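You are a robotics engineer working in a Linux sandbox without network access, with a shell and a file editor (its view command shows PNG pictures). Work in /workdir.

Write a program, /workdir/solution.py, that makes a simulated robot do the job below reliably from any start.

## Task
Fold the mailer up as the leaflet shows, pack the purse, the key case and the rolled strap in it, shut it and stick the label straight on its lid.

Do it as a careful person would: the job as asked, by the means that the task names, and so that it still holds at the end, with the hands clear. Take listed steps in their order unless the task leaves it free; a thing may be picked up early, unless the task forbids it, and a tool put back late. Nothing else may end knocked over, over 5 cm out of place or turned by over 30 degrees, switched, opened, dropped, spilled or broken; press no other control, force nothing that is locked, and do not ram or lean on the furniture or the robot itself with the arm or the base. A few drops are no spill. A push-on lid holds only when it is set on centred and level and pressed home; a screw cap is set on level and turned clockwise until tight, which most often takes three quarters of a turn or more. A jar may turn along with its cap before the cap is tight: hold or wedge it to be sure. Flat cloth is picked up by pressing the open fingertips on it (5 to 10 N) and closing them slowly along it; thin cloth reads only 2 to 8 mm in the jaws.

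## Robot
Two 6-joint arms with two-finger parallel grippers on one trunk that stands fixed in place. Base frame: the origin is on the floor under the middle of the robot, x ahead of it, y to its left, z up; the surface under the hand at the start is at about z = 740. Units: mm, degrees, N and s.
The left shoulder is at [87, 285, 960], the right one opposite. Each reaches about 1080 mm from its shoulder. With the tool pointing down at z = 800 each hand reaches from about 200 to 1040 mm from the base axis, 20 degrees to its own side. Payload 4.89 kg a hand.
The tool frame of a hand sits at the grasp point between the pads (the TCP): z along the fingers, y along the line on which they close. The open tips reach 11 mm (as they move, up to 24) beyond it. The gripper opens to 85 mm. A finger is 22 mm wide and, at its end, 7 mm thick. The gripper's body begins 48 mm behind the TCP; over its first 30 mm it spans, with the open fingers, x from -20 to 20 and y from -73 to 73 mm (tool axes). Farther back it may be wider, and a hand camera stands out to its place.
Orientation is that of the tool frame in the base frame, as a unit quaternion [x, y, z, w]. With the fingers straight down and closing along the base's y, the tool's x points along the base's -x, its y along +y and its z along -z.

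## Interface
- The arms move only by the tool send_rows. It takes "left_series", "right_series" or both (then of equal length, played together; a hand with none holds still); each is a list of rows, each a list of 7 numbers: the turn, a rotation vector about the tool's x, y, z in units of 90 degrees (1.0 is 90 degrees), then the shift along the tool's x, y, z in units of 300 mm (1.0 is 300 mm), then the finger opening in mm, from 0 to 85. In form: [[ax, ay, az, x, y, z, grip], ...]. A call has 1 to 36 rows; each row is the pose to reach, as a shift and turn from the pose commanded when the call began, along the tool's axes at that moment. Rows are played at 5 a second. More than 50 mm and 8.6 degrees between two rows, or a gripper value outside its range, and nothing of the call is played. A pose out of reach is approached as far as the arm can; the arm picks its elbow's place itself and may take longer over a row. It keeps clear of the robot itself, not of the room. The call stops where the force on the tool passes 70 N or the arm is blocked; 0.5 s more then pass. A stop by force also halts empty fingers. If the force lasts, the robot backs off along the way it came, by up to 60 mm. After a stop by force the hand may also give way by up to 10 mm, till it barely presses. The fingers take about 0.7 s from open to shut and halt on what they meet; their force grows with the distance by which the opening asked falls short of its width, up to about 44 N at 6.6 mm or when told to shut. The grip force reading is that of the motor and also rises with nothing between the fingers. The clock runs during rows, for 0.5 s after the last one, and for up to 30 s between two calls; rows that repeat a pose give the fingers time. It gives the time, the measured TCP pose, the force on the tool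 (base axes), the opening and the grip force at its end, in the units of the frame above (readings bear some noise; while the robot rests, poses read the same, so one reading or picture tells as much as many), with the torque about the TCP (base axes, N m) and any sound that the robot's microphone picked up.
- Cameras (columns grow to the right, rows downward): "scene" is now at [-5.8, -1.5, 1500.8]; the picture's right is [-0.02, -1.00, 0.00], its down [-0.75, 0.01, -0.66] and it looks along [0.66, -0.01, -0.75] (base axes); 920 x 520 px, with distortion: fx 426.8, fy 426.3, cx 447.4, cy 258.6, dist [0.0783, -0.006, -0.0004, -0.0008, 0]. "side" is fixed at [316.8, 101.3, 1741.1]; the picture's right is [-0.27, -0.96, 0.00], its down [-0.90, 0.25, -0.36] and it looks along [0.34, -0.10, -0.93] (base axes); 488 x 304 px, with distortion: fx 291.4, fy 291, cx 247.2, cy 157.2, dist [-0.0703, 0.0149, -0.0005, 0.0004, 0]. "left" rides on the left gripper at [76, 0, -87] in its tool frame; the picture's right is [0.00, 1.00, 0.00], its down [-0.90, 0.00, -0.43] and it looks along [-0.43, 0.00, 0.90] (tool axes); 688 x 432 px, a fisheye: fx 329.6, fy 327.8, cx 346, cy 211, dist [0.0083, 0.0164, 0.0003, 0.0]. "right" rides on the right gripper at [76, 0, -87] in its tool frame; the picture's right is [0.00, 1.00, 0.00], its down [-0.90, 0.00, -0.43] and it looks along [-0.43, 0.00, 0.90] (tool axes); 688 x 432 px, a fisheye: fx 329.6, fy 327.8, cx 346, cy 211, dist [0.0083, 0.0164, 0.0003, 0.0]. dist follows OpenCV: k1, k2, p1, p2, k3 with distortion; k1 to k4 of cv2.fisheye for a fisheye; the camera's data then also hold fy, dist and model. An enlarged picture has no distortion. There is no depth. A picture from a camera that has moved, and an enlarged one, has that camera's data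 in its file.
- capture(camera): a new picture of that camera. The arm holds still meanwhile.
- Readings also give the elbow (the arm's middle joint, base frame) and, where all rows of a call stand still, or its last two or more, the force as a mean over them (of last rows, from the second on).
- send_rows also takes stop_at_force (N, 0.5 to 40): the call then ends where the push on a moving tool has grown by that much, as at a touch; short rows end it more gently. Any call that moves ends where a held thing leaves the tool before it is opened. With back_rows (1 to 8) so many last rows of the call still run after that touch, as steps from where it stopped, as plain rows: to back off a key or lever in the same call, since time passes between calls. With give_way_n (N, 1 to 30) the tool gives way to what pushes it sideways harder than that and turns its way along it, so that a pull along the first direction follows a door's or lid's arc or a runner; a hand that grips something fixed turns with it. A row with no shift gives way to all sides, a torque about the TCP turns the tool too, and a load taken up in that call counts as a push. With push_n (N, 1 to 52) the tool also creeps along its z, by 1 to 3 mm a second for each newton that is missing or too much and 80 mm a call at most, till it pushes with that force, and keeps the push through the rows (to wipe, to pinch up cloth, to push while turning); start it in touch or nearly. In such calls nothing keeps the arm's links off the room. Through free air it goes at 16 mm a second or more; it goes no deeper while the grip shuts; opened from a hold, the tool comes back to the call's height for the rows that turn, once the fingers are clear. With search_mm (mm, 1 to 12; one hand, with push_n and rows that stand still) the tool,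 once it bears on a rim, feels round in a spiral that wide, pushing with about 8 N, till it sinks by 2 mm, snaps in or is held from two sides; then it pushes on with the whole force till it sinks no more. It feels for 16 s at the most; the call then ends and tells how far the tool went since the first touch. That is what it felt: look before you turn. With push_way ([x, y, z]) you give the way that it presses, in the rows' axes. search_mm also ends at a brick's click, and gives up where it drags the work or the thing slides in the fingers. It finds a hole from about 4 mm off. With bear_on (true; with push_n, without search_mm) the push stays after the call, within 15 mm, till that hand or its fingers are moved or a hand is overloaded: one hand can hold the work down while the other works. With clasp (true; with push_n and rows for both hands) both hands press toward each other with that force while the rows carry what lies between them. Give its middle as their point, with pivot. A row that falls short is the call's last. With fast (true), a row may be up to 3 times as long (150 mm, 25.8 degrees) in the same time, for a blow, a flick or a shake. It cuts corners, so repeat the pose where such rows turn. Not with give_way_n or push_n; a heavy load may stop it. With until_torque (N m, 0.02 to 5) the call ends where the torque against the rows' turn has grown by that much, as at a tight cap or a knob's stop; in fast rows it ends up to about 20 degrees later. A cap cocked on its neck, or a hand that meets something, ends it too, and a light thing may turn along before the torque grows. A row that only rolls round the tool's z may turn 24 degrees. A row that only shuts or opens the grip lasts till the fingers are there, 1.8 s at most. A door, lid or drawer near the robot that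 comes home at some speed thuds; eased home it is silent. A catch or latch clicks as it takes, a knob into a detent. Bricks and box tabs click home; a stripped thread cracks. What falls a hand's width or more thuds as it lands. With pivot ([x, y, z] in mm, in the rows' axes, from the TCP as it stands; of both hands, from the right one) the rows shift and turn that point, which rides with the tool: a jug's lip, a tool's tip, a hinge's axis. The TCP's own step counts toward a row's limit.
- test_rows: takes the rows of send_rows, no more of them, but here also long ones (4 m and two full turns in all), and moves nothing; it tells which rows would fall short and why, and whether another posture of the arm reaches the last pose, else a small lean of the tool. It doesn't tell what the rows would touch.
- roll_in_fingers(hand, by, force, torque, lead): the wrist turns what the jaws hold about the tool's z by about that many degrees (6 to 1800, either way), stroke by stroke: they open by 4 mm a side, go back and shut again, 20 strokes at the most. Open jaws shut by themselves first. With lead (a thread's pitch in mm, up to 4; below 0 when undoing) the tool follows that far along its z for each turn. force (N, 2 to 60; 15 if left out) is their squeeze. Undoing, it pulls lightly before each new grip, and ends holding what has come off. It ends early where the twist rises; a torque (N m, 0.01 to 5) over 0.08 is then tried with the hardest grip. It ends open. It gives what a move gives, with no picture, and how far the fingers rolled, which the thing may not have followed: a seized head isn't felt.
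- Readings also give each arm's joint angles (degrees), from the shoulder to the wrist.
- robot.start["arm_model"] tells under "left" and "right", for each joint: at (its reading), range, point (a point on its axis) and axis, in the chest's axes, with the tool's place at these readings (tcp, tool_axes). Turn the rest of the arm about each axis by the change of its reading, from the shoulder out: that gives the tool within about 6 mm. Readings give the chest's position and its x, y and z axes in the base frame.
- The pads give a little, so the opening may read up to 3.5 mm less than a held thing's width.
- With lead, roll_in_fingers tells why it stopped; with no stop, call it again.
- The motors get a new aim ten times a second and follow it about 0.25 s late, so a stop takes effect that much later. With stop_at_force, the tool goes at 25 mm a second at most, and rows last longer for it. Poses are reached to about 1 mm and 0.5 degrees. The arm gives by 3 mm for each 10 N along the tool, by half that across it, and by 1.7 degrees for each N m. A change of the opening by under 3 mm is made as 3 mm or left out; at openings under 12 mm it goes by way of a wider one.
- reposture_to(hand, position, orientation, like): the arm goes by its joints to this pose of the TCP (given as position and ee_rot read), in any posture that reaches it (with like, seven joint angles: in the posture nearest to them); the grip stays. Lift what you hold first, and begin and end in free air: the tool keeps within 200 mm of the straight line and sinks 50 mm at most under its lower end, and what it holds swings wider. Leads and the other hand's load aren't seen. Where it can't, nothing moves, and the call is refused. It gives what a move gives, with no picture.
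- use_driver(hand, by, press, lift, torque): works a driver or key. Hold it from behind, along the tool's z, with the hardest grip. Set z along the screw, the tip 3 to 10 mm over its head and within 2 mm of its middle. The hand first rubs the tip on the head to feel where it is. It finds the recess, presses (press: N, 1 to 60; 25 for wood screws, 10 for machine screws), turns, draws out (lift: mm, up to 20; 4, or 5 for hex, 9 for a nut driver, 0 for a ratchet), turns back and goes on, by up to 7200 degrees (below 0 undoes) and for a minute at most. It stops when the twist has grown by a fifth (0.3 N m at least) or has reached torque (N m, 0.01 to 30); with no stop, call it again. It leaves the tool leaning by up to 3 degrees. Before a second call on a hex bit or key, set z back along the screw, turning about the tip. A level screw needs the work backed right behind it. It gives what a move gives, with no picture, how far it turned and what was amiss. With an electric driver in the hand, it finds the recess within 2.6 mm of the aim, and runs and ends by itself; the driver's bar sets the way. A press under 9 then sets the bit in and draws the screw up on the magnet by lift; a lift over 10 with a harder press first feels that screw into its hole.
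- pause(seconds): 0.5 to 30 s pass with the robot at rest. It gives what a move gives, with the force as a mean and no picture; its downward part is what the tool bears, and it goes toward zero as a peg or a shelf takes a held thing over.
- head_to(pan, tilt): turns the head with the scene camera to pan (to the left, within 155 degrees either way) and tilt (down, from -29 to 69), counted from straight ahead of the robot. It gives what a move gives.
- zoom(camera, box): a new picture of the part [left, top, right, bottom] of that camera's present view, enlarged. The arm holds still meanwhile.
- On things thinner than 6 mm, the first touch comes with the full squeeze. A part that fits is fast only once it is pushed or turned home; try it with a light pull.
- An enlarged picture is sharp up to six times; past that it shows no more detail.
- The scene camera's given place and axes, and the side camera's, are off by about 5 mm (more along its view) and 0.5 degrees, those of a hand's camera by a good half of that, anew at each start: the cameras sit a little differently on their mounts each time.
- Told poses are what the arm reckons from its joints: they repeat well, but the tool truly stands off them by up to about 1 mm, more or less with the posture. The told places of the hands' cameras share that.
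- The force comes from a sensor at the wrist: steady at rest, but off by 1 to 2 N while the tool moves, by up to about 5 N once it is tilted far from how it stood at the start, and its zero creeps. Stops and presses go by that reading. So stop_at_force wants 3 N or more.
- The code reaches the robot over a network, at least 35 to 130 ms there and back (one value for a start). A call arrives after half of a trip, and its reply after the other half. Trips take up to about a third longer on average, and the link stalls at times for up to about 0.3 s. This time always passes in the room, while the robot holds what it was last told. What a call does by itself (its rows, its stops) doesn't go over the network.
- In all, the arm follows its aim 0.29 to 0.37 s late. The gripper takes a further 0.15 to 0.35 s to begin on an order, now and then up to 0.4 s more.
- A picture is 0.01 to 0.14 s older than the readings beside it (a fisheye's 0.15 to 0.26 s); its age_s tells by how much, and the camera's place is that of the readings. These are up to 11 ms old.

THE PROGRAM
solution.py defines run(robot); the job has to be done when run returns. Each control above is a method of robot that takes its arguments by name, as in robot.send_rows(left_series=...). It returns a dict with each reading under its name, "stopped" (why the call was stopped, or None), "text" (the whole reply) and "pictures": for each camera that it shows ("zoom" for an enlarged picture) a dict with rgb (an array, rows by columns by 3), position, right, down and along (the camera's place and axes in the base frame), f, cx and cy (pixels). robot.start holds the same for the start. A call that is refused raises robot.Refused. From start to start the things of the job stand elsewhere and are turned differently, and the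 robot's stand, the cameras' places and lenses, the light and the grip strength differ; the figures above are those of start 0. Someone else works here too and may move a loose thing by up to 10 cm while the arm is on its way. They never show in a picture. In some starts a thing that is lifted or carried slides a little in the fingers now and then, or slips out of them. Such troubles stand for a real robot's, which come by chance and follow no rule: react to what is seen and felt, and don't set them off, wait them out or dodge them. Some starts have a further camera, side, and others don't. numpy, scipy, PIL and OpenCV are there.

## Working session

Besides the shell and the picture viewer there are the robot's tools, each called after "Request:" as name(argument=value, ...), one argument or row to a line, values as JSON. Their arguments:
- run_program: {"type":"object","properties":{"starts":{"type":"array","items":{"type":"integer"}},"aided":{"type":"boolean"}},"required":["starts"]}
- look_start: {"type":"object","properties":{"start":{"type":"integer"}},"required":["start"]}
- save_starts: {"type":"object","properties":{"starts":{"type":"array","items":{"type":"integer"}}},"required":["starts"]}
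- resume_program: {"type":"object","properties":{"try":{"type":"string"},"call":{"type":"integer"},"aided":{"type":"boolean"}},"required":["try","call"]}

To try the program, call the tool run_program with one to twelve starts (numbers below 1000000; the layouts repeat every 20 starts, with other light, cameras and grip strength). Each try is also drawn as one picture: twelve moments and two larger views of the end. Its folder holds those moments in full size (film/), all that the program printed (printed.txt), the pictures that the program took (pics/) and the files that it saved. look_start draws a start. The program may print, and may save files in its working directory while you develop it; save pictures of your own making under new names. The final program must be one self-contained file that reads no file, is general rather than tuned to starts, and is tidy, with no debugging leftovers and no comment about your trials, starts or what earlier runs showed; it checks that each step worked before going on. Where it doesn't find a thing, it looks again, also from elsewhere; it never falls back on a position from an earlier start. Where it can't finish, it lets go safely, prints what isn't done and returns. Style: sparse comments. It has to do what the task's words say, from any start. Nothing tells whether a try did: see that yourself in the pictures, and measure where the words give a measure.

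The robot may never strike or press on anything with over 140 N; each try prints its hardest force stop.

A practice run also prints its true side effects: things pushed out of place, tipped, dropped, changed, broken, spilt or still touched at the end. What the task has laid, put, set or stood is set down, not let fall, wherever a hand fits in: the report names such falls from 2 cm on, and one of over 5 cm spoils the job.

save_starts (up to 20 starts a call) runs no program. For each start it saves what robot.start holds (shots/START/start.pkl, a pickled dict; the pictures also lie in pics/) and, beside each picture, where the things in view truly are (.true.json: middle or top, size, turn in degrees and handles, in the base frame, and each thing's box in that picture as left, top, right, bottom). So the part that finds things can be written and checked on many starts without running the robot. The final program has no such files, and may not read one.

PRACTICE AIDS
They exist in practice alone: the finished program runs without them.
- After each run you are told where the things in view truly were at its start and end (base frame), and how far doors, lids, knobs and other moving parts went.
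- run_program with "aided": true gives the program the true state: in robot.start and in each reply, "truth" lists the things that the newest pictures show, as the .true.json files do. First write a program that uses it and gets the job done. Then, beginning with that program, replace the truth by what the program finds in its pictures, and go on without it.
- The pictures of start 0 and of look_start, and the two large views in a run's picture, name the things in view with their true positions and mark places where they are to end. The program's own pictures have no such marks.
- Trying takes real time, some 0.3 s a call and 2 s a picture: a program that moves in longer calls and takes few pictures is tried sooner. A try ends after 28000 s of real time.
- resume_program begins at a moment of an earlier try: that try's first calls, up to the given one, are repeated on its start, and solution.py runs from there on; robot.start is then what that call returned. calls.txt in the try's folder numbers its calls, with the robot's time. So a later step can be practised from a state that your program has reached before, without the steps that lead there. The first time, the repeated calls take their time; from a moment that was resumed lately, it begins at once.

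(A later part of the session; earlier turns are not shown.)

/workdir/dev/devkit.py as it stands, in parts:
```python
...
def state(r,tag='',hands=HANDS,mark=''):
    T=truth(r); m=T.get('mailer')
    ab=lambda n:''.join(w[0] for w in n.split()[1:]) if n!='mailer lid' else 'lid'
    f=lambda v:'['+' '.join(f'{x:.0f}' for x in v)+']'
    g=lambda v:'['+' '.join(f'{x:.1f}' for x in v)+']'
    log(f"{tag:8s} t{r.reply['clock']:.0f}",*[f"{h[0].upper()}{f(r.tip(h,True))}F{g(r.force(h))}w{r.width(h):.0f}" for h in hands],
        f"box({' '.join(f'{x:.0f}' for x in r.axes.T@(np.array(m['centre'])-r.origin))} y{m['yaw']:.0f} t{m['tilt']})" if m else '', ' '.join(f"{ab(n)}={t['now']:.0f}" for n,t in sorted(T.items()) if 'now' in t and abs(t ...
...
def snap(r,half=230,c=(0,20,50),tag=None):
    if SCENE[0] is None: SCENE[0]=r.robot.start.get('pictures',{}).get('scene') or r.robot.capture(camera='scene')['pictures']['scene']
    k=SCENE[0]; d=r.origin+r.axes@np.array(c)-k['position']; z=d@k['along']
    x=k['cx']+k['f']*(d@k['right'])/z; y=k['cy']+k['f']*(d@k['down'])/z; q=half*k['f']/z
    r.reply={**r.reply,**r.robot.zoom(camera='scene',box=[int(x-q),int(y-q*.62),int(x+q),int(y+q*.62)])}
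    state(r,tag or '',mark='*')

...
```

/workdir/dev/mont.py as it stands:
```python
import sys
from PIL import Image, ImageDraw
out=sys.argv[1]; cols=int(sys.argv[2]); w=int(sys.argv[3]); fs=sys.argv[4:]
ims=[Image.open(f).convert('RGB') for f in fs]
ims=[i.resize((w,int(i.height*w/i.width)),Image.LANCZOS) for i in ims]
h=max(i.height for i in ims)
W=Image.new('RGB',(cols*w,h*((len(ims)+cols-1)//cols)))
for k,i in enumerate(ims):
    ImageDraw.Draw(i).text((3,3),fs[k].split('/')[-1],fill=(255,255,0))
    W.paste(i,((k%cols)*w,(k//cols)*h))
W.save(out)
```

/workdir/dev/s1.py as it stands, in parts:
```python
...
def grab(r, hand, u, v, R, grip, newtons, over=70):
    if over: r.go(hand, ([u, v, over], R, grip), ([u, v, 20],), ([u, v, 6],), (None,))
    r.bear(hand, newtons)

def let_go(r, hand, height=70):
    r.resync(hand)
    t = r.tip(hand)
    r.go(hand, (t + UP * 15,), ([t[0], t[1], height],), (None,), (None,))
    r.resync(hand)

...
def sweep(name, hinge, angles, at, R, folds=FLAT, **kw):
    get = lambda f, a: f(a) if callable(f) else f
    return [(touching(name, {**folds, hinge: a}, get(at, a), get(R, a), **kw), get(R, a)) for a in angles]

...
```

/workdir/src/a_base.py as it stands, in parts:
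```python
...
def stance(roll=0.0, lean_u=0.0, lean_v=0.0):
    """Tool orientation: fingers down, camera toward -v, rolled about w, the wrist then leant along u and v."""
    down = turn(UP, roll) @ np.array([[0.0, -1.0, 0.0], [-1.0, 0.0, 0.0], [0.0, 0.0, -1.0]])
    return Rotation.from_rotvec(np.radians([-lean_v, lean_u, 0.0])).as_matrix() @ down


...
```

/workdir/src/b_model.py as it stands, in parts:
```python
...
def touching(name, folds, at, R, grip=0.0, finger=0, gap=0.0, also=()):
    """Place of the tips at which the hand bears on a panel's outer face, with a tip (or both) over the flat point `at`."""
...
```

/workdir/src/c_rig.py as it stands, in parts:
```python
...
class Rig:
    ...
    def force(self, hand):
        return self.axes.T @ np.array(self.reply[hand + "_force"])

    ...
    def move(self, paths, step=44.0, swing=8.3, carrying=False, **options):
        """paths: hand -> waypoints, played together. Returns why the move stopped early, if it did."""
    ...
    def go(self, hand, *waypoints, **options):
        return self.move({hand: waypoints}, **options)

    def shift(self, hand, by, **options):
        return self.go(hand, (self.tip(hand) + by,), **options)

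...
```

```bash
cd /workdir && cat dev/devkit.py dev/s1.py dev/s2.py dev/m.py dev/mk.sh dev/show.sh
```

```text
np.set_printoptions(precision=1, suppress=True, linewidth=200)
LOG=open('log.txt','w')
def log(*a): print(*a,file=LOG,flush=True)
NCALL=[0]
def _noted(s):
    NCALL[0]+=1
    for l in s.reply['text'].split('\n'):
        if not l.startswith(('left_','right_','chest','head','clock','left joints','right joints','stops so far')): log('   >',l[:200])
Rig.noted=_noted
def truth(r): return {t['name']:t for t in r.reply.get('truth',[])}
def truebox(r):
    t=truth(r)['mailer']; r.set_frame(t['centre'][0],t['centre'][1],t['yaw'])
def state(r,tag='',hands=HANDS,mark=''):
    T=truth(r); m=T.get('mailer')
    ab=lambda n:''.join(w[0] for w in n.split()[1:]) if n!='mailer lid' else 'lid'
    f=lambda v:'['+' '.join(f'{x:.0f}' for x in v)+']'
    g=lambda v:'['+' '.join(f'{x:.1f}' for x in v)+']'
    log(f"{tag:8s} t{r.reply['clock']:.0f}",*[f"{h[0].upper()}{f(r.tip(h,True))}F{g(r.force(h))}w{r.width(h):.0f}" for h in hands],
        f"box({' '.join(f'{x:.0f}' for x in r.axes.T@(np.array(m['centre'])-r.origin))} y{m['yaw']:.0f} t{m['tilt']})" if m else '', ' '.join(f"{ab(n)}={t['now']:.0f}" for n,t in sorted(T.items()) if 'now' in t and abs(t['now'])>1.6)+mark)
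SCENE=[None]
def snap(r,half=230,c=(0,20,50),tag=None):
    if SCENE[0] is None: SCENE[0]=r.robot.start.get('pictures',{}).get('scene') or r.robot.capture(camera='scene')['pictures']['scene']
    k=SCENE[0]; d=r.origin+r.axes@np.array(c)-k['position']; z=d@k['along']
    x=k['cx']+k['f']*(d@k['right'])/z; y=k['cy']+k['f']*(d@k['down'])/z; q=half*k['f']/z
    r.reply={**r.reply,**r.robot.zoom(camera='scene',box=[int(x-q),int(y-q*.62),int(x+q),int(y+q*.62)])}
    state(r,tag or '',mark='*')

def run(robot):
    r = Rig(robot)
    if 'mailer' not in truth(r): r.reply = {**r.reply, **robot.capture(camera='scene')}
    truebox(r); state(r, 'start')
    try: main(r)
    except Trouble as e:
        log('TROUBLE', e); snap(r, tag='trouble')

FLAT = {}
def grab(r, hand, u, v, R, grip, newtons, over=70):
    if over: r.go(hand, ([u, v, over], R, grip), ([u, v, 20],), ([u, v, 6],), (None,))
    r.bear(hand, newtons)

def let_go(r, hand, height=70):
    r.resync(hand)
    t = r.tip(hand)
    r.go(hand, (t + UP * 15,), ([t[0], t[1], height],), (None,), (None,))
    r.resync(hand)

def drag(r, hands, x, y, yaw):
    to = r.axes.T @ (np.array([x, y, r.origin[2]]) - r.origin)
    spin = Rotation.from_matrix(r.axes.T @ turn(UP, yaw)).as_rotvec()
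    n = int(max(2, (np.linalg.norm(to) + 130 * abs(spin[2])) / 14)) + 1
    steps = [(to * f, Rotation.from_rotvec(spin * f).as_matrix()) for f in np.r_[1:n + 1, n] / n]
    r.move({h: [(t + Q @ r.tip(h), Q @ r.attitude(h)) for t, Q in steps] for h in hands}, push_n=10)
    r.set_frame(x, y, yaw)

def sweep(name, hinge, angles, at, R, folds=FLAT, **kw):
    get = lambda f, a: f(a) if callable(f) else f
    return [(touching(name, {**folds, hinge: a}, get(at, a), get(R, a), **kw), get(R, a)) for a in angles]

def square(r, xe, y):
    r.move({HAND[s]: [([s * 125, 0, 70], stance(), 0)] for s in SIDE})
    r.move({HAND[s]: [([s * 125, 0, 20],), ([s * 125, 0, 6],), (None,)] for s in SIDE})
    r.move({h: [(None,)] * 5 for h in HANDS}, push_n=10); state(r, 'hold')
    drag(r, HANDS, xe + 86, y, -90); state(r, 'drag')
    r.move({h: [(r.tip(h) + UP * 10,), (r.tip(h) + UP * 70,)] for h in HANDS}); state(r, 'up')

def about_back(th, p):
    c = np.array([0, 54, 1.5]); return c + turn([-1, 0, 0], th) @ (p - c)

def tilt_floor(r):
    def at(th):
        Rr = stance(0, 5, -40 + th * 0.25)
        return about_back(th, touching('front', FLAT, (55, -97), turn([1, 0, 0], th) @ Rr)), Rr
    p0, R0 = at(0)
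    RL = stance(-90, -10, 16)
    r.move({'left': [([-20, 88, 70], RL, 0)], 'right': [(p0 + [0, -45, 90], R0, 0), (p0 + [0, -35, -5],)]})
    grab(r, 'left', -20, 88, RL, 0, 25); state(r, 'hold')
    r.go('right', (p0 + [0, 0, -5],), *[at(a) for a in np.r_[0:86:5, 88]]); state(r, 'b0')
    r.go('right', *[at(a) for a in np.arange(80, 29, -10)], (at(30)[0] + [0, -60, 0],)); state(r, 'off')
    let_go(r, 'left', 110)
    R = stance()
    r.go('left', ([-55, 35, 110], R, 50), *[(about_back(a, np.array([-55, 26, 3.])) + UP * (3 + 7 * np.sin(np.radians(a))),) for a in np.arange(56, -1, -7)], (None,))
    r.bear('left', 25); snap(r, tag='rocked')

def front_wall(r):
    R = stance(0, 8, -40)
    Rf = lambda a: stance(0, 8, np.interp(a, [110, 160], [-40, -25]))
    way = sweep('front', 'front', np.r_[0:160:8, 160], (50, -97), Rf)
    p0 = way[0][0]
    r.go('right', (p0 + [0, -45, 60], R, 0), (p0 + [0, -35, -5],), (p0 + [0, 0, -5],), *way); state(r, 'fw')
    r.go('right', *way[-3:7:-2], (way[7][0] + [0, -30, 30],)); state(r, 'off')

def back_wall(r):
    let_go(r, 'left', 90)
    R = stance(0, 40, 0)
    way = sweep('tuck', 'back', np.r_[28:131:6], lambda a: (np.interp(a, [40, 90], [64, 50]), 232), R, also=('lid', 'right wing'))
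    R2 = stance(0, 15, 22)
    down = [(touching('back', {'back': 128}, (np.interp(f, [0, 1], [50, 0]), np.interp(f, [0, 1], [232, 97])), Q, also=('lid', 'tuck', 'right wing')), Q)
            for f in np.linspace(0, 1, 9)[1:] for Q in [stance(0, 40 - 25 * f, 22 * f)]]
    last = sweep('back', 'back', np.r_[134:161:5], (0, 97), R2)
    p0 = way[0][0]
    r.move({'left': [([-180, 0, 70], stance(-90, -12), 75)], 'right': [([130, -100, 130], stance(0, 20, -20)), ([170, 100, 170], R), (p0 + [70, 0, 50],)]})
    grab(r, 'left', -180, 0, stance(-90, -12), 75, 30); state(r, 'hold')
    r.go('right', (p0 + [35, 0, 0],), *way); state(r, 'bw')
    r.go('right', *down); snap(r, tag='bw')
    r.go('right', *last); snap(r, tag='bw')
    r.go('right', *last[-3::-2], *down[::-1], *way[-3:5:-2]); r.shift('right', [90, 0, 20]); snap(r, tag='off')


def raise_outer(r, s):
    side = SIDE[s]
    R = lambda a: stance(0, 0, -40)
    way = sweep(side + ' inner', side + ' outer', np.r_[0:91:7.5, 94], lambda a: (s * 188, np.interp(a, [0, 60], [-35, -39])), R)
    p0 = way[0][0]
    r.go(HAND[s], (p0 + [0, -45, 80], R(0), 0), (p0 + [0, -35, -5],), (p0 + [0, 0, -5],), *way); snap(r, tag='outer')
    r.go(HAND[s], *way[-3:4:-2], (way[4][0] + [s * 20, -60, 20],)); state(r, 'off')

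def chain(s, outer, over):
    top = min(90, over * 0.55); side = SIDE[s]
    return {side + ' outer': outer, side + ' top': top, side + ' inner': over - top}

def crease_side(r, s):
    side, hand, R = SIDE[s], HAND[s], stance()
    def at(outer, over):
        a = np.radians(outer)
        return touching(side + ' inner', chain(s, outer, over), (s * (206.5 - 12 * np.sin(a) + 13 * np.cos(a)), -3), R), R
    way = [at(a, 0) for a in np.r_[30:91:10]] + [at(90, a) for a in np.r_[10:161:10]]
    p0 = way[0][0]
    r.go(hand, (p0 + [s * 5, -60, 10], R, 0), (p0 + [s * 5, 0, 0],), *way[:17]); state(r, 'over')
    r.go(hand, *way[17:20]); state(r, 'over')
    r.go(hand, *way[20:]); snap(r, tag='creased')
    r.go(hand, *way[-3:12:-2], ([s * 100, -3, 110],), ([s * 150, -3, 110],)); snap(r, tag='off')

def jaws(s, inner, outer):
    """the pose with the pads' tip edges at these two points (u, w)"""
    d = np.subtract(outer, inner); mid = np.add(outer, inner) / 2
    return [s * mid[0], 0, mid[1]], stance(0, s * np.degrees(np.arctan2(-d[1], d[0]))), min(85, np.hypot(*d))

def roll_in(r, s):
    side, hand = SIDE[s], HAND[s]
    def at(over):
        p = on_panel(side + ' inner', chain(s, 90, over), s * 194.5, 0, -CARD / 2)
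        return jaws(s, (s * p[0], p[2]), (95, np.interp(over, [70, 110, 140, 175], [34, 26, 20, 17])))
    wide = lambda u, w: jaws(s, (u - 67, w + 52), (u, w))
    r.go(hand, wide(165, 60), wide(150, 33), (None,))
    r.go(hand, wide(96, 35), step=10); snap(r, tag='upright')
    way = [at(a) for a in np.r_[70:176:5]]
    r.go(hand, way[0], (None,), (None,), *way[1:9]); snap(r, tag='110')
    r.go(hand, *way[9:16]); snap(r, tag='145')
    r.go(hand, *way[16:], (None,)); snap(r, tag='175')
    r.go(hand, (None, None, 0), (None,), (None,), (None,)); snap(r, tag='pinch')
    r.go(hand, (None, None, 30), (None,), (None,), (None,)); state(r, 'open')
    r.shift(hand, [0, 0, 90]); r.shift(hand, [s * 120, 0, 40]); snap(r, tag='off')

def pinch_front(r, s, u=45):
    hand, R = HAND[s], stance(90 * s, 15 * s)
    at = np.array([s * u, -54, 22.])
    r.go(hand, (at + [0, -5, 70], R, 44), (at + [0, -4, 0],), (at, None, 10), (at, None, 0), (None,), (None,), (None,))
    state(r, 'pinch')

def unpinch(r, s):
    hand = HAND[s]
    t = r.tip(hand)
    r.go(hand, (t, None, 10), (t + [0, -3, 0], None, 40), (None,), (None,), (t + [0, -5, 75],))

def carry(r, hand, x, y, yaw):
    to = r.axes.T @ (np.array([x, y, r.origin[2]]) - r.origin)
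    Q = r.axes.T @ turn(UP, yaw)
    r.go(hand, (to + Q @ r.tip(hand), Q @ r.attitude(hand)), step=20, swing=4, carrying=True)
    r.set_frame(x, y, yaw)

def low(name, folds, angle, s, R, z):
    v = np.sign(NET[name][3][0, 1]); h = z
    for _ in range(3):
        p = touching(name, {**folds, name: angle}, (s * 125, v * (54 + h)), R)
        h += z - p[2]
    return p, R

def front_ear(r, s):
    name, R = SIDE[s] + ' front ear', stance(0, 6 * s, 0)
    way = [low(name, {'front': 90}, a, s, R, 14) for a in np.r_[-30:171:12.5, 175]]
    p0 = way[0][0]
    r.go(HAND[s], (p0 + [s * 50, -10, 80], R, 0), (p0 + [s * 20, -10, 0],), *way); state(r, 'fe')
    r.go(HAND[s], *way[-3:7:-2], (way[8][0] + [s * 10, 0, 65],)); state(r, 'off')

def back_ear(r, s, bw):
    name = SIDE[s] + ' back ear'
    R = lambda a: stance(0, 6 * s, np.interp(a, [60, 140], [-28, -10]))
    way = [low(name, {'back': bw}, a, s, R(a), np.interp(a, [60, 140], [22, 7.5])) for a in np.r_[-20:171:12.5, 178]]
    p0 = way[0][0]
    r.go(HAND[s], ([s * 165, 20, 70], R(0)), (p0 + [s * 45, 0, 0],), *way); state(r, 'be')
    r.go(HAND[s], *way[-3:6:-2], (way[7][0] + [s * 20, -20, 60],)); state(r, 'off')

def stand_back(r, s, bw):
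    R = stance(0, 35 * s, 0)
    way = sweep(SIDE[s] + ' wing', 'back', np.r_[bw - 15:97:6, 97], (s * 108, 165), R)
    p0 = way[0][0]
    r.go(HAND[s], ([s * 175, 40, 110], R), (p0 + [s * 55, 0, 10],), *way); state(r, 'stand')
    r.go(HAND[s], *way[-3::-2], (p0 + [s * 55, 0, 10],)); state(r, 'off')


def main(r):
    r.set_frame(559.5, 25, -90)
    crease_side(r, -1)
    roll_in(r, -1)
#!/bin/bash
cd /workdir; cat src/[a-c]_*.py dev/devkit.py "$@" > solution.py; python3 -m py_compile solution.py
#!/bin/bash
cd /workdir; d=$(ls -d runs/*/ | tail -1); cat $d/log.txt; n=${3:-$(grep -c '\*$' $d/log.txt)}; python3 dev/mont.py pics/m.png ${1:-3} ${2:-600} $(ls $d/pics/*.png | grep -v /000_ | tail -$n)
```

Request:
resume_program(
  try="023_start0",
  call=53,
  aided=true,
)

```text
start 0: the program ran to its end; ended at 169 s after 23 calls; force stops 0; side effects: parcel front is still touched; picture: runs/024_start0/film.png
truly, at the start (base frame, mm): mailer middle [637.0, 42.0, 741.0], turned -81.0 degrees; purse middle [617.0, 347.0, 758.0], turned -77.0 degrees; mailer inside top [641.0, 43.0, 743.0], turned -81.0 degrees; key case middle [702.0, 357.0, 758.0], turned -88.0 degrees; rolled strap middle [786.0, 366.0, 759.0], turned 97.0 degrees; label middle [633.0, -272.0, 815.0], turned -82.0 degrees; label feeder middle [692.0, -263.0, 777.0], turned -82.0 degrees; mailer right inner wall middle [665.0, -138.0, 741.0], turned to 0.0 degrees (shut 90.0, open 0.0); mailer right wall top middle [660.0, -108.0, 741.0], turned to 0.0 degrees (shut 90.0, open 0.0); mailer right front ear middle [575.0, -82.0, 741.0], turned to -0.0 degrees (shut 90.0, open 0.0); mailer right outer wall middle [655.0, -77.0, 741.0], turned to -0.0 degrees (shut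 90.0, open 0.0); mailer right back ear middle [734.0, -58.0, 741.0], turned to 0.0 degrees (shut 90.0, open 0.0); mailer front wall middle [557.0, 30.0, 741.0], turned to -0.0 degrees (shut 90.0, open 0.0); mailer left inner wall middle [610.0, 222.0, 741.0], turned to 0.0 degrees (shut 90.0, open 0.0); order board middle [702.0, 357.0, 744.0], turned -83.0 degrees; mailer right lid wing middle [813.0, -34.0, 741.0], turned to 0.0 degrees (shut 90.0, open 0.0)
truly, at the end (base frame, mm): mailer middle [560.0, 32.0, 762.0], turned -89.0 degrees; purse middle [617.0, 347.0, 758.0], turned -77.0 degrees; mailer inside top [564.0, 32.0, 764.0], turned -89.0 degrees; key case middle [702.0, 357.0, 758.0], turned -88.0 degrees; rolled strap middle [786.0, 366.0, 759.0], turned 97.0 degrees; label middle [633.0, -272.0, 815.0], turned -82.0 degrees; mailer right front ear middle [531.0, -61.0, 766.0], turned to 88.6 degrees (shut 90.0, open 0.0); mailer front wall middle [506.0, 27.0, 786.0], turned to 92.1 degrees (shut 90.0, open 0.0); mailer right outer wall middle [562.0, -87.0, 743.0], turned to 12.1 degrees (shut 90.0, open 0.0); mailer right back ear middle [596.0, -62.0, 775.0], turned to 89.0 degrees (shut 90.0, open 0.0); mailer right wall top middle [562.0, -117.0, 743.0], turned to 1.0 degrees (shut 90.0, open 0.0); mailer back wall middle [618.0, 27.0, 793.0], turned to 79.3 degrees (shut 90.0, open 0.0); mailer left wall top middle [555.0, 119.0, 839.0], turned to 29.3 degrees (shut 90.0, open 0.0); mailer left inner wall middle [556.0, 95.0, 827.0], turned to 91.9 degrees (shut 90.0, open 0.0); mailer left lid wing middle [626.0, 110.0, 892.0], turned to 1.4 degrees (shut 90.0, open 0.0); mailer left front ear middle [528.0, 115.0, 804.0], turned to 89.4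 degrees (shut 90.0, open 0.0)
truly, parts that move: mailer right inner wall turns from 90 (shut) to 0 (open) degrees: 0 at the start, -0.1 to 0 on the way, -0 at the end; mailer right wall top turns from 90 (shut) to 0 (open) degrees: 0 at the start, 0 to 1 on the way, 1 at the end; mailer right front ear turns from 90 (shut) to 0 (open) degrees: -0 at the start, -12.4 to 172 on the way, 88.6 at the end; mailer right outer wall turns from 90 (shut) to 0 (open) degrees: -0 at the start, -0 to 12.2 on the way, 12.1 at the end; mailer right back ear turns from 90 (shut) to 0 (open) degrees: 0 at the start, -4.7 to 172 on the way, 89 at the end; mailer front wall turns from 90 (shut) to 0 (open) degrees: -0 at the start, -0 to 92.5 on the way, 92.1 at the end; mailer left inner wall turns from 90 (shut) to 0 (open) degrees: 0 at the start, 0 to 126.4 on the way, 91.9 at the end; mailer right lid wing turns from 90 (shut) to 0 (open) degrees: 0 at the start, -1.5 to 0.1 on the way, -1.4 at the end
```

```bash
cd /workdir && dev/show.sh 4 480
```

```text
start    t136 L[-213 -98 26]F[-0.1 0.2 0.8]w0 R[44 -54 23]F[0.1 0.6 1.1]w3 box(0 0 2 y-90 t0) bw=74 fw=90 lfe=89 rbe=89 rfe=89
over     t142 L[-48 -3 56]F[0.3 0.6 2.9]w0 R[46 -54 23]F[0.8 0.6 0.7]w3 box(1 -1 2 y-90 t0) bw=75 fw=90 lbe=99 lfe=90 liw=31 low=90 lwt=65 rfe=89
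over     t143 L[-52 -3 37]F[0.4 0.3 3.5]w0 R[46 -54 23]F[0.5 0.7 0.8]w3 box(1 -1 2 y-90 t0) bw=75 fw=90 lbe=96 lfe=90 liw=71 low=90 lwt=56 rbe=89 rfe=89
creased  t145 L[-59 -2 29]F[7.4 -0.7 13.7]w0 R[45 -54 23]F[-0.8 0.6 1.7]w3 box(-0 -0 1 y-90 t0) bw=75 fw=90 lbe=90 lfe=89 liw=99 low=89 lwt=49 rbe=89 rfe=89*
off      t148 L[-151 -3 110]F[0.5 0.2 -0.3]w0 R[45 -54 23]F[0.2 -0.3 2.1]w3 box(-0 -0 2 y-90 t0) fw=90 lbe=85 liw=50 low=50 lwt=32 rbe=89 rfe=89*
upright  t152 L[-63 -0 61]F[-0.8 0.5 -0.7]w85 R[46 -54 23]F[0.2 -0.4 1.8]w3 box(1 -1 2 y-90 t0) fw=90 lbe=87 lfe=89 liw=49 low=83 lwt=31 rbe=89 rfe=89*
110      t155 L[-74 1 41]F[-2.2 -0.8 9.5]w54 R[47 -54 23]F[6.5 -0.7 2.7]w3 box(3 -1 2 y-91 t0) fw=90 lbe=93 lfe=89 liw=91 low=77 lwt=21 rbe=89 rfe=89*
145      t157 L[-70 1 35]F[20.4 -3.2 25.8]w53 R[43 -54 23]F[-9.5 3.3 -0.5]w3 box(-2 1 1 y-90 t0) bw=79 fw=90 lbe=115 lfe=90 liw=112 low=90 rfe=89*
175      t160 L[-73 1 36]F[32.4 -7.7 41.3]w51 R[40 -53 23]F[-17.7 6.3 -0.4]w3 box(-5 1 1 y-90 t0) bw=81 fw=89 lbe=116 lfe=110 liw=110 low=91 lwt=3 rbe=89 rfe=89*
pinch    t161 L[-75 1 36]F[29.0 -6.9 42.1]w50 R[40 -53 23]F[-18.4 6.0 -0.5]w3 box(-5 1 1 y-90 t0) bw=81 fw=89 lbe=108 lfe=90 liw=115 low=90 rfe=89*
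   > stopped in row 4 (left hand): the held thing left the tool; the commanded pose is now the measured one
open     t166 L[-88 0 16]F[2.9 -0.4 -2.3]w31 R[42 -54 25]F[-2.7 0.5 1.2]w3 box(-4 -0 5 y-90 t1) fw=90 lbe=89 lfe=90 liw=126 low=90 lwt=32 rbe=89 rfe=89
off      t168 L[-208 0 147]F[0.4 -0.1 -0.3]w30 R[43 -52 29]F[-3.2 0.5 12.5]w3 box(-7 1 22 y-89 t12) bw=79 fw=92 lfe=89 liw=92 lwt=29 rbe=89 rfe=89 row=12*
```

View /workdir/pics/m.png

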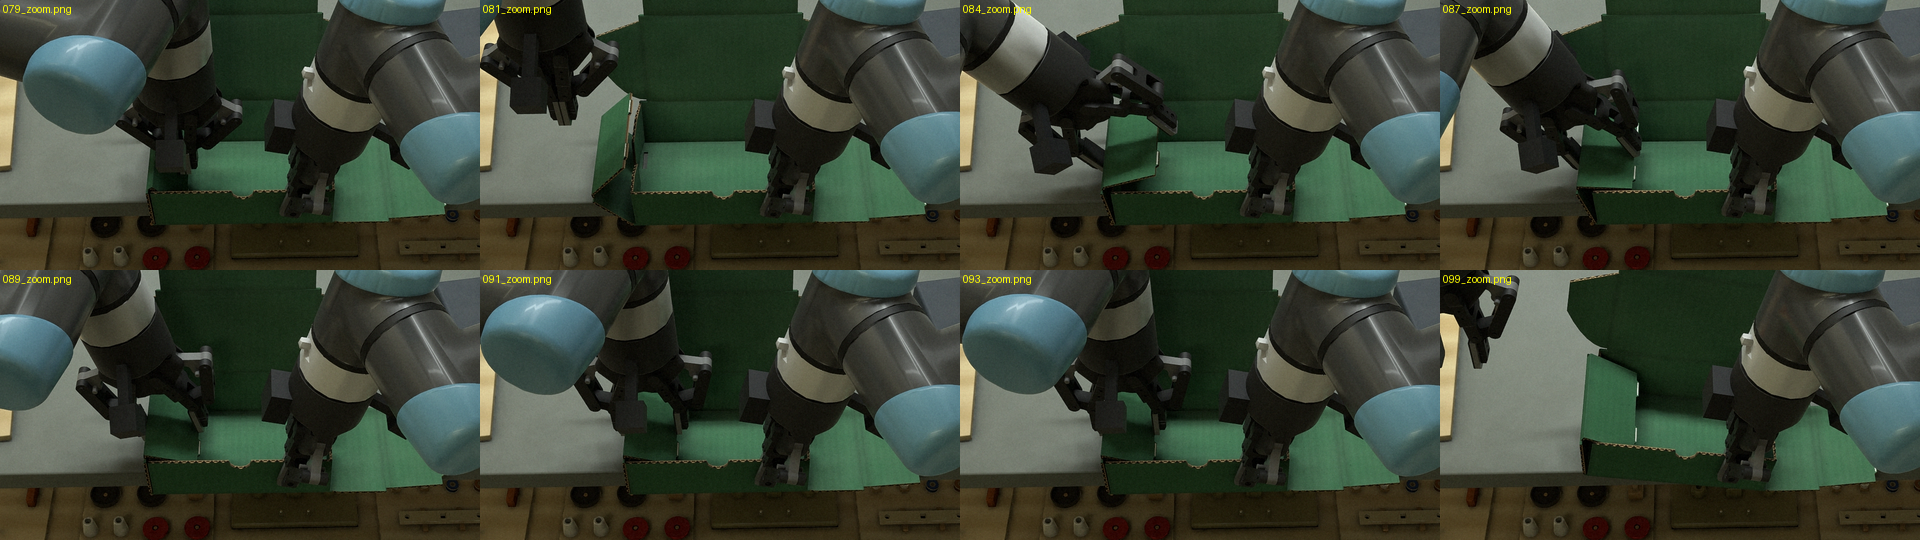

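```bash
cd /workdir && cat runs/019_start0/calls.txt | cut -c1-150 | head -40; cat runs/019_start0/log.txt | cut -c1-220 | head -30
```

```text
1 2.6 s send_rows
2 4.2 s send_rows
3 6.0 s send_rows
4 7.8 s send_rows
5 9.1 s send_rows
6 12.1 s send_rows
7 13.9 s send_rows
8 15.8 s send_rows
9 21.6 s send_rows
10 23.9 s send_rows
11 25.7 s send_rows
12 31.7 s send_rows
13 33.7 s send_rows
14 33.8 s zoom
15 39.9 s send_rows
16 42.1 s send_rows
17 43.6 s send_rows
18 47.1 s send_rows
19 49.5 s send_rows
20 51.5 s send_rows
21 56.5 s send_rows
22 58.9 s send_rows
23 59.0 s zoom
24 61.0 s send_rows
25 61.1 s zoom
26 65.1 s send_rows
27 66.5 s send_rows
28 66.6 s zoom
29 69.0 s send_rows
30 71.0 s send_rows
31 74.0 s send_rows
32 76.4 s send_rows
33 78.4 s send_rows
34 81.8 s send_rows
35 84.5 s send_rows
36 84.7 s zoom
37 86.9 s send_rows
38 90.5 s send_rows
39 90.7 s zoom
40 92.5 s send_rows
start    t0 L[-346 -67 302]F[0.0 0.0 0.0]w85 R[214 -55 271]F[0.0 0.0 0.0]w85 box(0 0 1 y-81 t0) 
hold     t6 L[-125 -0 2]F[-1.3 -1.8 9.1]w0 R[125 1 3]F[0.7 -2.6 10.9]w0 box(0 0 1 y-81 t0) 
drag     t8 L[-126 1 2]F[-4.5 0.8 8.5]w0 R[125 2 3]F[-1.4 3.7 8.8]w0 box(-3 9 1 y-88 t0) 
up       t9 L[-126 -0 68]F[-0.3 0.2 -0.5]w0 R[125 0 68]F[-0.1 -0.2 -0.4]w0 box(-3 8 2 y-88 t0) 
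hold     t16 L[-19 86 4]F[-0.8 -7.0 25.2]w0 R[56 -135 -36]F[0.2 -1.2 -0.6]w0 box(0 0 2 y-88 t0) 
b0       t22 L[-19 87 4]F[-0.4 -4.1 24.2]w0 R[55 37 150]F[0.1 -2.0 0.2]w0 box(-0 51 55 y-88 t86) bw=86 fw=4 low=1
off      t24 L[-19 87 4]F[-0.9 -3.5 24.6]w0 R[56 -148 59]F[-0.3 -0.3 -1.2]w0 box(0 14 37 y-88 t41) bw=41 fw=1 low=1
rocked   t34 L[-55 27 2]F[-0.7 -3.9 24.1]w51 R[56 -147 59]F[-0.2 -0.6 -1.2]w0 box(1 -0 1 y-88 t0) bw=37 fw=1 low=1
fw       t40 L[-56 28 2]F[-0.4 0.6 25.1]w51 R[50 -16 25]F[1.2 -8.4 13.4]w0 box(1 3 1 y-86 t0) bw=37 fw=148 lfe=-29 rfe=-29 row=1
off      t42 L[-56 28 2]F[-1.1 0.4 25.2]w51 R[50 -119 59]F[-0.2 -0.6 -1.1]w0 box(1 3 1 y-86 t0) bw=37 fw=76 lfe=-12 rfe=-12
hold     t52 L[-180 -0 3]F[1.4 -1.8 29.1]w77 R[135 244 69]F[0.1 0.9 0.0]w0 box(-0 -1 2 y-86 t0) lfe=-12
bw       t56 L[-180 -0 3]F[0.8 -1.7 30.1]w77 R[50 -51 144]F[0.2 1.3 0.3]w0 box(-0 -1 2 y-86 t0) lfe=-12 lid=7 rfe=-12
bw       t59 L[-180 -0 3]F[2.3 -2.6 30.7]w77 R[1 32 38]F[1.1 1.6 3.0]w0 box(-0 -1 2 y-86 t0) bw=131 fw=75 lfe=-12 lid=1
bw       t61 L[-180 -0 3]F[0.9 -2.0 29.1]w77 R[0 20 29]F[0.3 11.3 24.7]w0 box(-0 -4 1 y-87 t0) bw=144 fw=75 lbe=-13 lfe=-12 lid=1 rbe=-13
off      t66 L[-180 -0 3]F[-0.6 -2.9 29.3]w77 R[145 136 178]F[0.1 0.5 -0.2]w0 box(-0 -4 2 y-87 t0) lbe=-5 lfe=-12 rbe=-5
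free     t71 L[-181 -1 97]F[0.6 0.2 -0.7]w79 R[220 1 178]F[0.0 0.7 0.1]w0 box(0 1 2 y-87 t0) lbe=-5 lfe=-12 lid=1
hold     t78 L[-54 0 3]F[-1.7 -2.9 25.1]w52 R[118 -86 81]F[-0.2 -0.3 -0.6]w0 box(0 1 1 y-87 t0) bw=77 fw=75 lbe=-5 lfe=-12 lid=1 rfe=-12
fe90     t82 L[-54 0 3]F[-1.5 -2.5 24.9]w52 R[104 -23 22]F[1.0 -0.4 0.2]w0 box(0 1 1 y-87 t0) bw=77 fw=80 lbe=-5 lfe=-12 rbe=-5 rfe=87
fe       t84 L[-54 1 3]F[-1.7 -2.6 25.0]w52 R[54 -46 18]F[2.6 2.4 1.6]w0 box(0 1 1 y-87 t0) bw=77 fw=47 lbe=-5 lfe=-6 rfe=172
off      t87 L[-54 1 3]F[-1.8 -2.0 24.8]w52 R[117 -30 91]F[-0.2 -0.1 -0.7]w0 box(0 1 1 y-87 t0) bw=77 fw=58 lbe=-5 lfe=-9 rfe=91
be40     t90 L[-55 1 3]F[-1.8 -2.5 25.4]w51 R[135 54 20]F[0.5 1.2 -1.3]w0 box(-1 2 1 y-86 t0) bw=91 fw=58 lbe=-5 lfe=-9 rbe=30 rlw=-2
be90     t92 L[-55 1 3]F[-1.5 -2.3 25.2]w51 R[103 22 26]F[0.8 0.3 -1.4]w0 box(-1 2 1 y-86 t0) bw=89 fw=58 lbe=-5 rbe=86 rfe=91 rlw=-2
be       t95 L[-55 1 3]F[-2.3 -2.1 25.2]w51 R[53 51 21]F[0.2 -1.8 -0.4]w0 box(-1 2 1 y-86 t0) bw=63 fw=58 lbe=-5 lfe=-9 rbe=170 rfe=91 rlw=-2
off      t98 L[-55 1 3]F[-2.1 -0.2 25.2]w51 R[138 1 95]F[-0.5 -0.6 -1.1]w0 box(-1 2 1 y-86 t0) bw=63 fw=58 lbe=-5 lfe=-9 rbe=88 rfe=91
hold     t106 L[-117 -87 71]F[-0.2 0.1 -0.4]w0 R[55 -0 4]F[0.1 -5.3 25.7]w52 box(0 0 1 y-87 t0) bw=63 fw=58 lfe=-9 rbe=88 rfe=91
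fe90     t109 L[-102 -24 13]F[-0.3 -0.4 -0.7]w0 R[56 1 4]F[2.5 -1.7 25.9]w51 box(1 3 1 y-88 t0) bw=63 fw=27 lfe=-2 rbe=88 rfe=91
fe       t112 L[-52 -48 10]F[0.2 2.9 1.4]w0 R[56 1 4]F[2.5 -1.4 25.1]w51 box(1 3 1 y-88 t0) bw=63 fw=25 lfe=-2 rbe=88 rfe=91
off      t114 L[-117 -32 81]F[0.4 0.4 -1.1]w0 R[56 1 4]F[2.5 -0.3 24.5]w52 box(1 3 1 y-88 t0) bw=63 fw=27 lfe=-2 rbe=88 rfe=91
be40     t118 L[-134 54 11]F[-0.5 1.1 0.0]w0 R[58 -0 3]F[8.4 -5.1 24.5]w52 box(5 3 1 y-90 t0) bw=77 fw=28 lbe=37 llw=-1 rbe=88 rfe=91
be90     t120 L[-102 21 18]F[-0.8 0.2 0.1]w0 R[58 -0 3]F[7.8 -4.8 24.7]w52 box(4 3 1 y-90 t0) bw=77 fw=28 lbe=82 lfe=-3 rbe=88 rfe=91
```

```bash
cd /workdir && cat > dev/m.py <<'EOF'

def main(r):
    let_go(r, 'left', 90)
    R = stance(0, 40, 0)
    way = sweep('tuck', 'back', np.r_[28:131:6], lambda a: (np.interp(a, [40, 90], [64, 50]), 232), R, also=('lid', 'right wing'))
    R2 = stance(0, 15, 22)
    down = [(touching('back', {'back': 128}, (np.interp(f, [0, 1], [50, 0]), np.interp(f, [0, 1], [232, 100])), Q, also=('lid', 'tuck', 'right wing')), Q)
            for f in np.linspace(0, 1, 9)[1:] for Q in [stance(0, 40 - 25 * f, 22 * f)]]
    last = sweep('back', 'back', np.r_[135:200:5], (0, 100), R2)
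    p0 = way[0][0]
    r.move({'left': [([-180, 0, 70], stance(-90, -12), 0)], 'right': [([130, -100, 130], stance(0, 20, -20)), ([170, 100, 170], R), (p0 + [70, 0, 50],)]})
    grab(r, 'left', -180, 0, stance(-90, -12), 0, 30); state(r, 'hold')
    r.go('right', (p0 + [35, 0, 0],), *way); state(r, 'bw')
    r.go('right', *down); snap(r, tag='bw')
    for i, w in enumerate(last):
        r.go('right', w); 
        f = np.linalg.norm(r.force('right'))
        (snap if i % 3 == 2 else state)(r, tag=f'bw{135+5*i}')
        if f > 52: break
    r.go('right', *last[i-1::-2], *down[::-1], *way[-3:5:-2]); r.shift('right', [90, 0, 20]); snap(r, tag='off')
    let_go(r, 'left', 90); r.shift('left', [-100, 0, 0]); snap(r, tag='off')
EOF
dev/mk.sh dev/s1.py dev/s2.py dev/m.py
```

```text
(no output)
```

Request:
resume_program(
  try="019_start0",
  call=14,
  aided=true,
)

```text
start 0: the program ran to its end; ended at 74 s after 31 calls; force stops 0; side effects: none; picture: runs/025_start0/film.png
truly, at the start (base frame, mm): mailer middle [637.0, 42.0, 741.0], turned -81.0 degrees; purse middle [617.0, 347.0, 758.0], turned -77.0 degrees; mailer inside top [641.0, 43.0, 743.0], turned -81.0 degrees; key case middle [702.0, 357.0, 758.0], turned -88.0 degrees; rolled strap middle [786.0, 366.0, 759.0], turned 97.0 degrees; label middle [633.0, -272.0, 815.0], turned -82.0 degrees; label feeder middle [692.0, -263.0, 777.0], turned -82.0 degrees; mailer right inner wall middle [665.0, -138.0, 741.0], turned to 0.0 degrees (shut 90.0, open 0.0); mailer right wall top middle [660.0, -108.0, 741.0], turned to 0.0 degrees (shut 90.0, open 0.0); mailer right front ear middle [575.0, -82.0, 741.0], turned to -0.0 degrees (shut 90.0, open 0.0); mailer right outer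 wall middle [655.0, -77.0, 741.0], turned to -0.0 degrees (shut 90.0, open 0.0); mailer right back ear middle [734.0, -58.0, 741.0], turned to 0.0 degrees (shut 90.0, open 0.0); mailer front wall middle [557.0, 30.0, 741.0], turned to -0.0 degrees (shut 90.0, open 0.0); mailer left inner wall middle [610.0, 222.0, 741.0], turned to 0.0 degrees (shut 90.0, open 0.0); order board middle [702.0, 357.0, 744.0], turned -83.0 degrees; mailer right lid wing middle [813.0, -34.0, 741.0], turned to 0.0 degrees (shut 90.0, open 0.0)
truly, at the end (base frame, mm): mailer middle [614.0, 27.0, 742.0], turned -88.0 degrees; purse middle [617.0, 347.0, 758.0], turned -77.0 degrees; mailer inside top [618.0, 27.0, 743.0], turned -88.0 degrees; key case middle [702.0, 357.0, 758.0], turned -88.0 degrees; rolled strap middle [786.0, 366.0, 759.0], turned 97.0 degrees; label middle [633.0, -272.0, 815.0], turned -82.0 degrees; mailer left inner wall middle [607.0, 209.0, 741.0], turned to 0.4 degrees (shut 90.0, open 0.0); order board middle [702.0, 357.0, 744.0], turned -83.0 degrees; mailer right lid wing middle [655.0, -74.0, 849.0], turned to 0.1 degrees (shut 90.0, open 0.0); mailer left wall top middle [609.0, 179.0, 742.0], turned to -0.5 degrees (shut 90.0, open 0.0); mailer left lid wing middle [648.0, 130.0, 849.0], turned to 0.4 degrees (shut 90.0, open 0.0); mailer right back ear middle [683.0, -78.0, 769.0], turned to -41.6 degrees (shut 90.0, open 0.0); mailer left outer wall middle [610.0, 148.0, 742.0], turned to 0.0 degrees (shut 90.0, open 0.0); mailer tuck flap middle [640.0, 28.0, 923.0], turned to 0.1 degrees (shut 90.0, open 0.0); mailer left back ear middle [676.0, 137.0, 770.0], turned to -41.6 degrees (shut 90.0, open 0.0); mailer lid middle [652.0, 28.0, 848.0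], turned to 1.6 degrees (shut 90.0, open 0.0)
truly, parts that move: mailer right inner wall turns from 90 (shut) to 0 (open) degrees: 0 at the start, 0 to 0 on the way, -0 at the end; mailer right wall top turns from 90 (shut) to 0 (open) degrees: 0 at the start, 0 to 0.5 on the way, 0.5 at the end; mailer right front ear turns from 90 (shut) to 0 (open) degrees: -0 at the start, -0 to 0.1 on the way, 0.1 at the end; mailer right outer wall turns from 90 (shut) to 0 (open) degrees: -0 at the start, -0 to 0.5 on the way, 0.5 at the end; mailer right back ear turns from 90 (shut) to 0 (open) degrees: 0 at the start, -78.8 to 0.1 on the way, -41.6 at the end; mailer front wall turns from 90 (shut) to 0 (open) degrees: -0 at the start, -0 to 4.5 on the way, 1.2 at the end; mailer left inner wall turns from 90 (shut) to 0 (open) degrees: 0 at the start, 0 to 0.5 on the way, 0.4 at the end; mailer right lid wing turns from 90 (shut) to 0 (open) degrees: 0 at the start, 0 to 0.1 on the way, 0.1 at the end
```

```bash
cd /workdir && dev/show.sh 3 600
```

```text
start    t34 L[-56 27 2]F[-1.1 -3.5 24.3]w51 R[55 -147 59]F[-0.3 -0.7 -1.3]w0 box(0 0 1 y-88 t0) bw=37
hold     t44 L[-180 0 4]F[0.1 -7.8 29.1]w0 R[134 228 103]F[0.0 0.6 -0.2]w0 box(-0 -1 2 y-88 t0) 
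bw       t48 L[-180 0 4]F[-0.5 -7.4 29.7]w0 R[50 -52 146]F[0.2 1.7 0.6]w0 box(-0 -1 1 y-88 t0) lid=7
bw       t51 L[-180 0 4]F[1.0 -7.3 29.7]w0 R[0 31 43]F[1.3 1.7 3.0]w0 box(-0 -1 1 y-88 t0) bw=128 lid=2*
bw135    t52 L[-180 0 4]F[0.3 -7.2 29.2]w0 R[0 26 39]F[0.6 2.1 2.8]w0 box(-0 -1 1 y-88 t0) bw=134 lid=2
bw140    t53 L[-180 1 4]F[0.0 -7.3 29.5]w0 R[0 24 37]F[-0.4 5.6 4.1]w0 box(-0 -1 1 y-88 t0) bw=137 lbe=-2 lid=2 rbe=-2
bw145    t54 L[-180 1 4]F[0.4 -6.2 29.0]w0 R[1 21 35]F[-0.1 6.1 6.3]w0 box(-0 -2 1 y-88 t0) bw=140 lbe=-6 rbe=-6*
bw150    t55 L[-180 1 4]F[0.6 -6.6 28.9]w0 R[0 19 33]F[-0.2 7.5 8.7]w0 box(-0 -2 1 y-88 t0) bw=142 lbe=-11 rbe=-11
bw155    t56 L[-180 1 4]F[0.2 -6.5 29.2]w0 R[0 17 30]F[2.2 8.1 13.2]w0 box(-0 -2 1 y-88 t0) bw=145 lbe=-17 rbe=-17
bw160    t57 L[-180 1 4]F[0.7 -6.5 29.2]w0 R[1 16 28]F[-0.3 8.7 16.2]w0 box(-0 -2 1 y-88 t0) bw=148 lbe=-24 rbe=-24*
bw165    t58 L[-180 1 4]F[0.3 -5.8 28.9]w0 R[0 14 26]F[0.3 7.2 20.7]w0 box(-0 -2 1 y-88 t0) bw=150 lbe=-30 rbe=-30
bw170    t59 L[-180 1 4]F[0.5 -6.1 29.0]w0 R[1 13 25]F[0.7 6.9 23.5]w0 box(-0 -2 1 y-88 t0) bw=152 lbe=-38 rbe=-38
bw175    t60 L[-180 1 4]F[0.0 -5.6 28.5]w0 R[0 12 22]F[3.1 4.6 23.5]w0 box(-0 -2 1 y-88 t0) bw=156 lbe=-52 rbe=-52*
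bw180    t61 L[-180 1 4]F[-0.1 -5.2 28.9]w0 R[0 10 18]F[4.1 1.5 25.1]w0 box(-0 -2 1 y-88 t0) bw=161 lbe=-69 rbe=-69
bw185    t62 L[-180 1 4]F[0.6 -3.6 30.0]w0 R[0 10 17]F[2.2 -1.3 31.0]w0 box(-0 -2 1 y-88 t0) bw=162 lbe=-76 rbe=-76
bw190    t63 L[-180 1 4]F[0.3 -2.9 29.3]w0 R[0 10 17]F[5.7 -3.9 38.8]w0 box(-0 -2 1 y-88 t0) bw=163 lbe=-78 rbe=-78*
bw195    t64 L[-180 1 4]F[0.3 -2.7 29.3]w0 R[0 10 16]F[3.6 -5.4 45.3]w0 box(-0 -2 1 y-88 t0) bw=163 lbe=-79 rbe=-79
off      t70 L[-180 1 4]F[-0.6 -4.8 28.5]w0 R[146 136 181]F[-0.4 0.4 -0.8]w0 box(-0 -2 2 y-88 t0) bw=98 lbe=-42 rbe=-42*
off      t74 L[-280 -0 78]F[0.4 0.6 -0.5]w0 R[146 136 181]F[-0.2 0.5 -0.3]w0 box(-0 -2 2 y-88 t0) lbe=-42 rbe=-42*
```

View /workdir/pics/m.png

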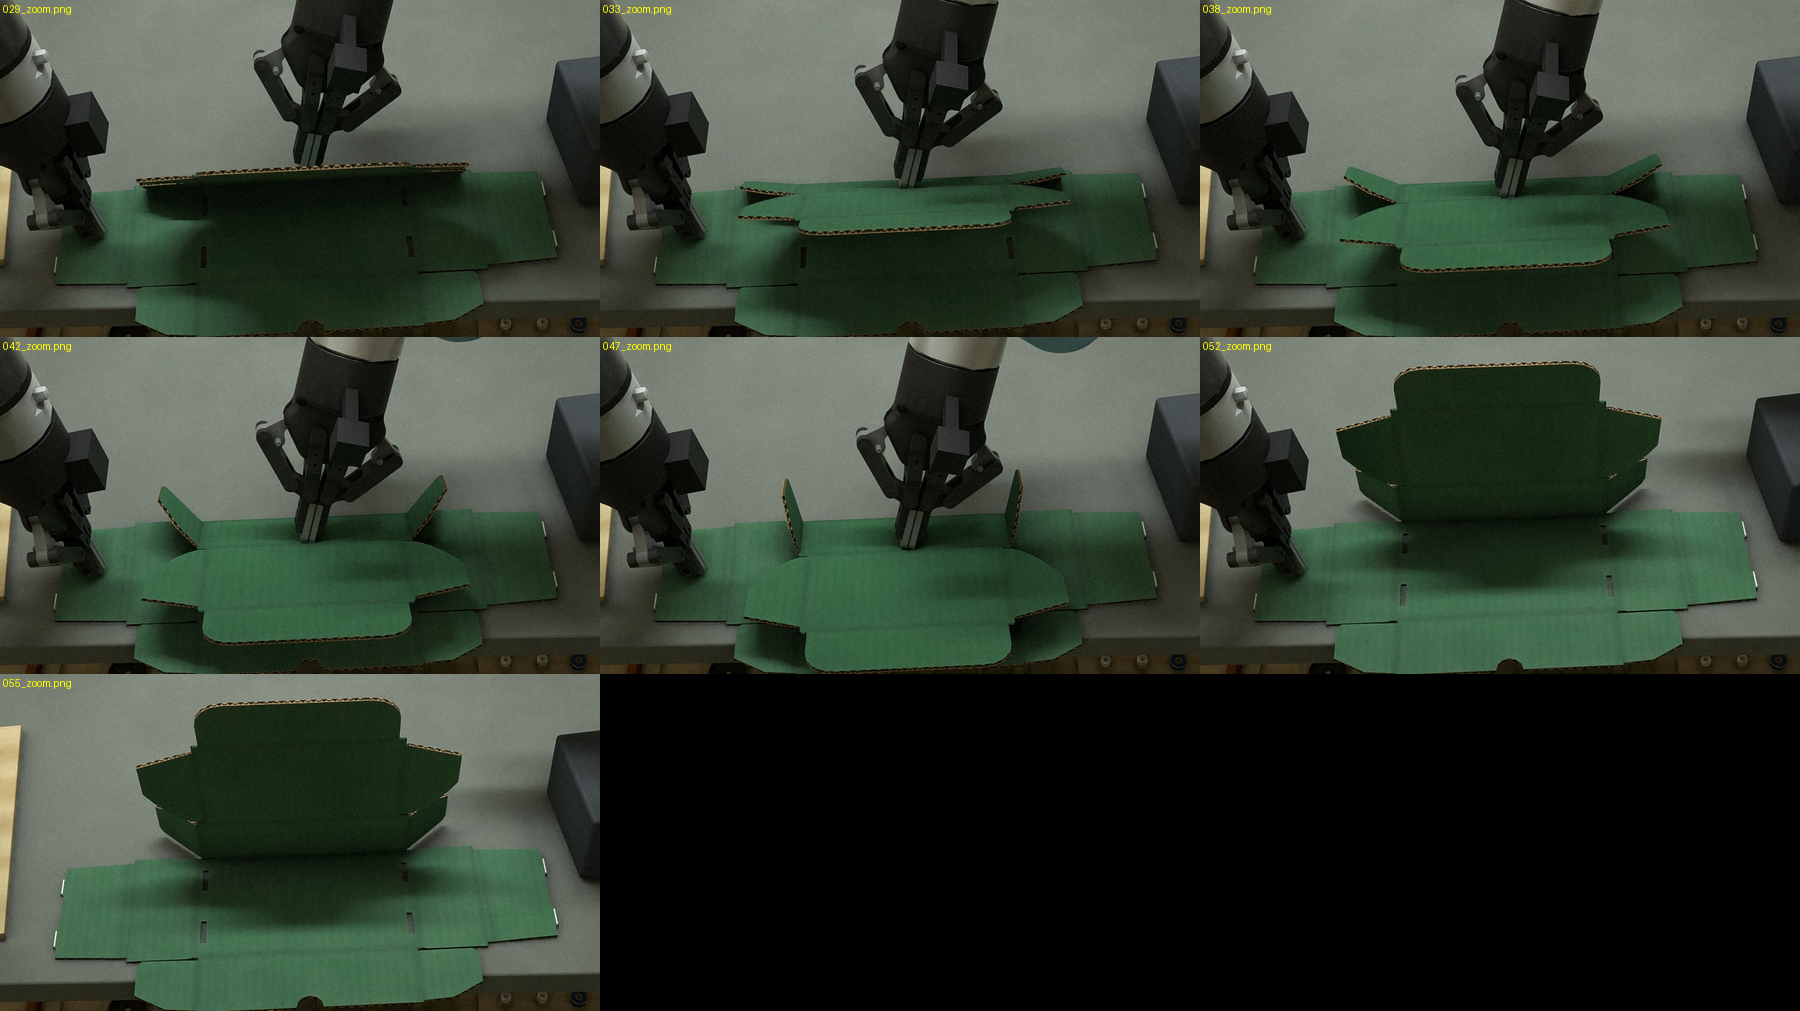

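```bash
cd /workdir && tail -3 runs/025_start0/calls.txt; cat > dev/m.py <<'EOF'

def main(r):
    grab(r, 'left', -150, 0, stance(-90, -12), 0, 35); state(r, 'hold')
    r.go('right', ([190, -20, 150], stance(0, 20, -20)), ([100, -150, 110], stance(0, 8, -40)))
    Rf = lambda a: stance(0, 8, np.interp(a, [110, 160], [-40, -25]))
    sw = lambda angles: sweep('front', 'front', angles, (50, -97), Rf)
    way = sw(np.r_[0:133:8, 135])
    p0 = way[0][0]
    r.go('right', (p0 + [0, -45, 60], Rf(0), 0), (p0 + [0, -35, -5],), (p0 + [0, 0, -5],), *way); state(r, 'fw')
    def off(): r.go('right', *sw(np.r_[120:49:-10])); state(r, ' off')
    off()
    r.go('right', *sw(np.r_[60:133:8, 135])); state(r, 'again'); off()
    r.go('right', *sw(np.r_[60:133:8, 135])); r.reply = r.robot.pause(seconds=10) | {'truth': r.reply['truth']}; state(r, 'long'); off()
    for a in (150, 160, 168, 175, 182, 190):
        r.go('right', *sw(np.r_[60:a:8, a])); state(r, f'to{a}'); r.go('right', *sw(np.r_[a-10:120:-10])); off()
EOF
dev/mk.sh dev/s1.py dev/s2.py dev/m.py
```

```text
43 72.3 s send_rows
44 73.7 s send_rows
45 73.8 s zoom
```

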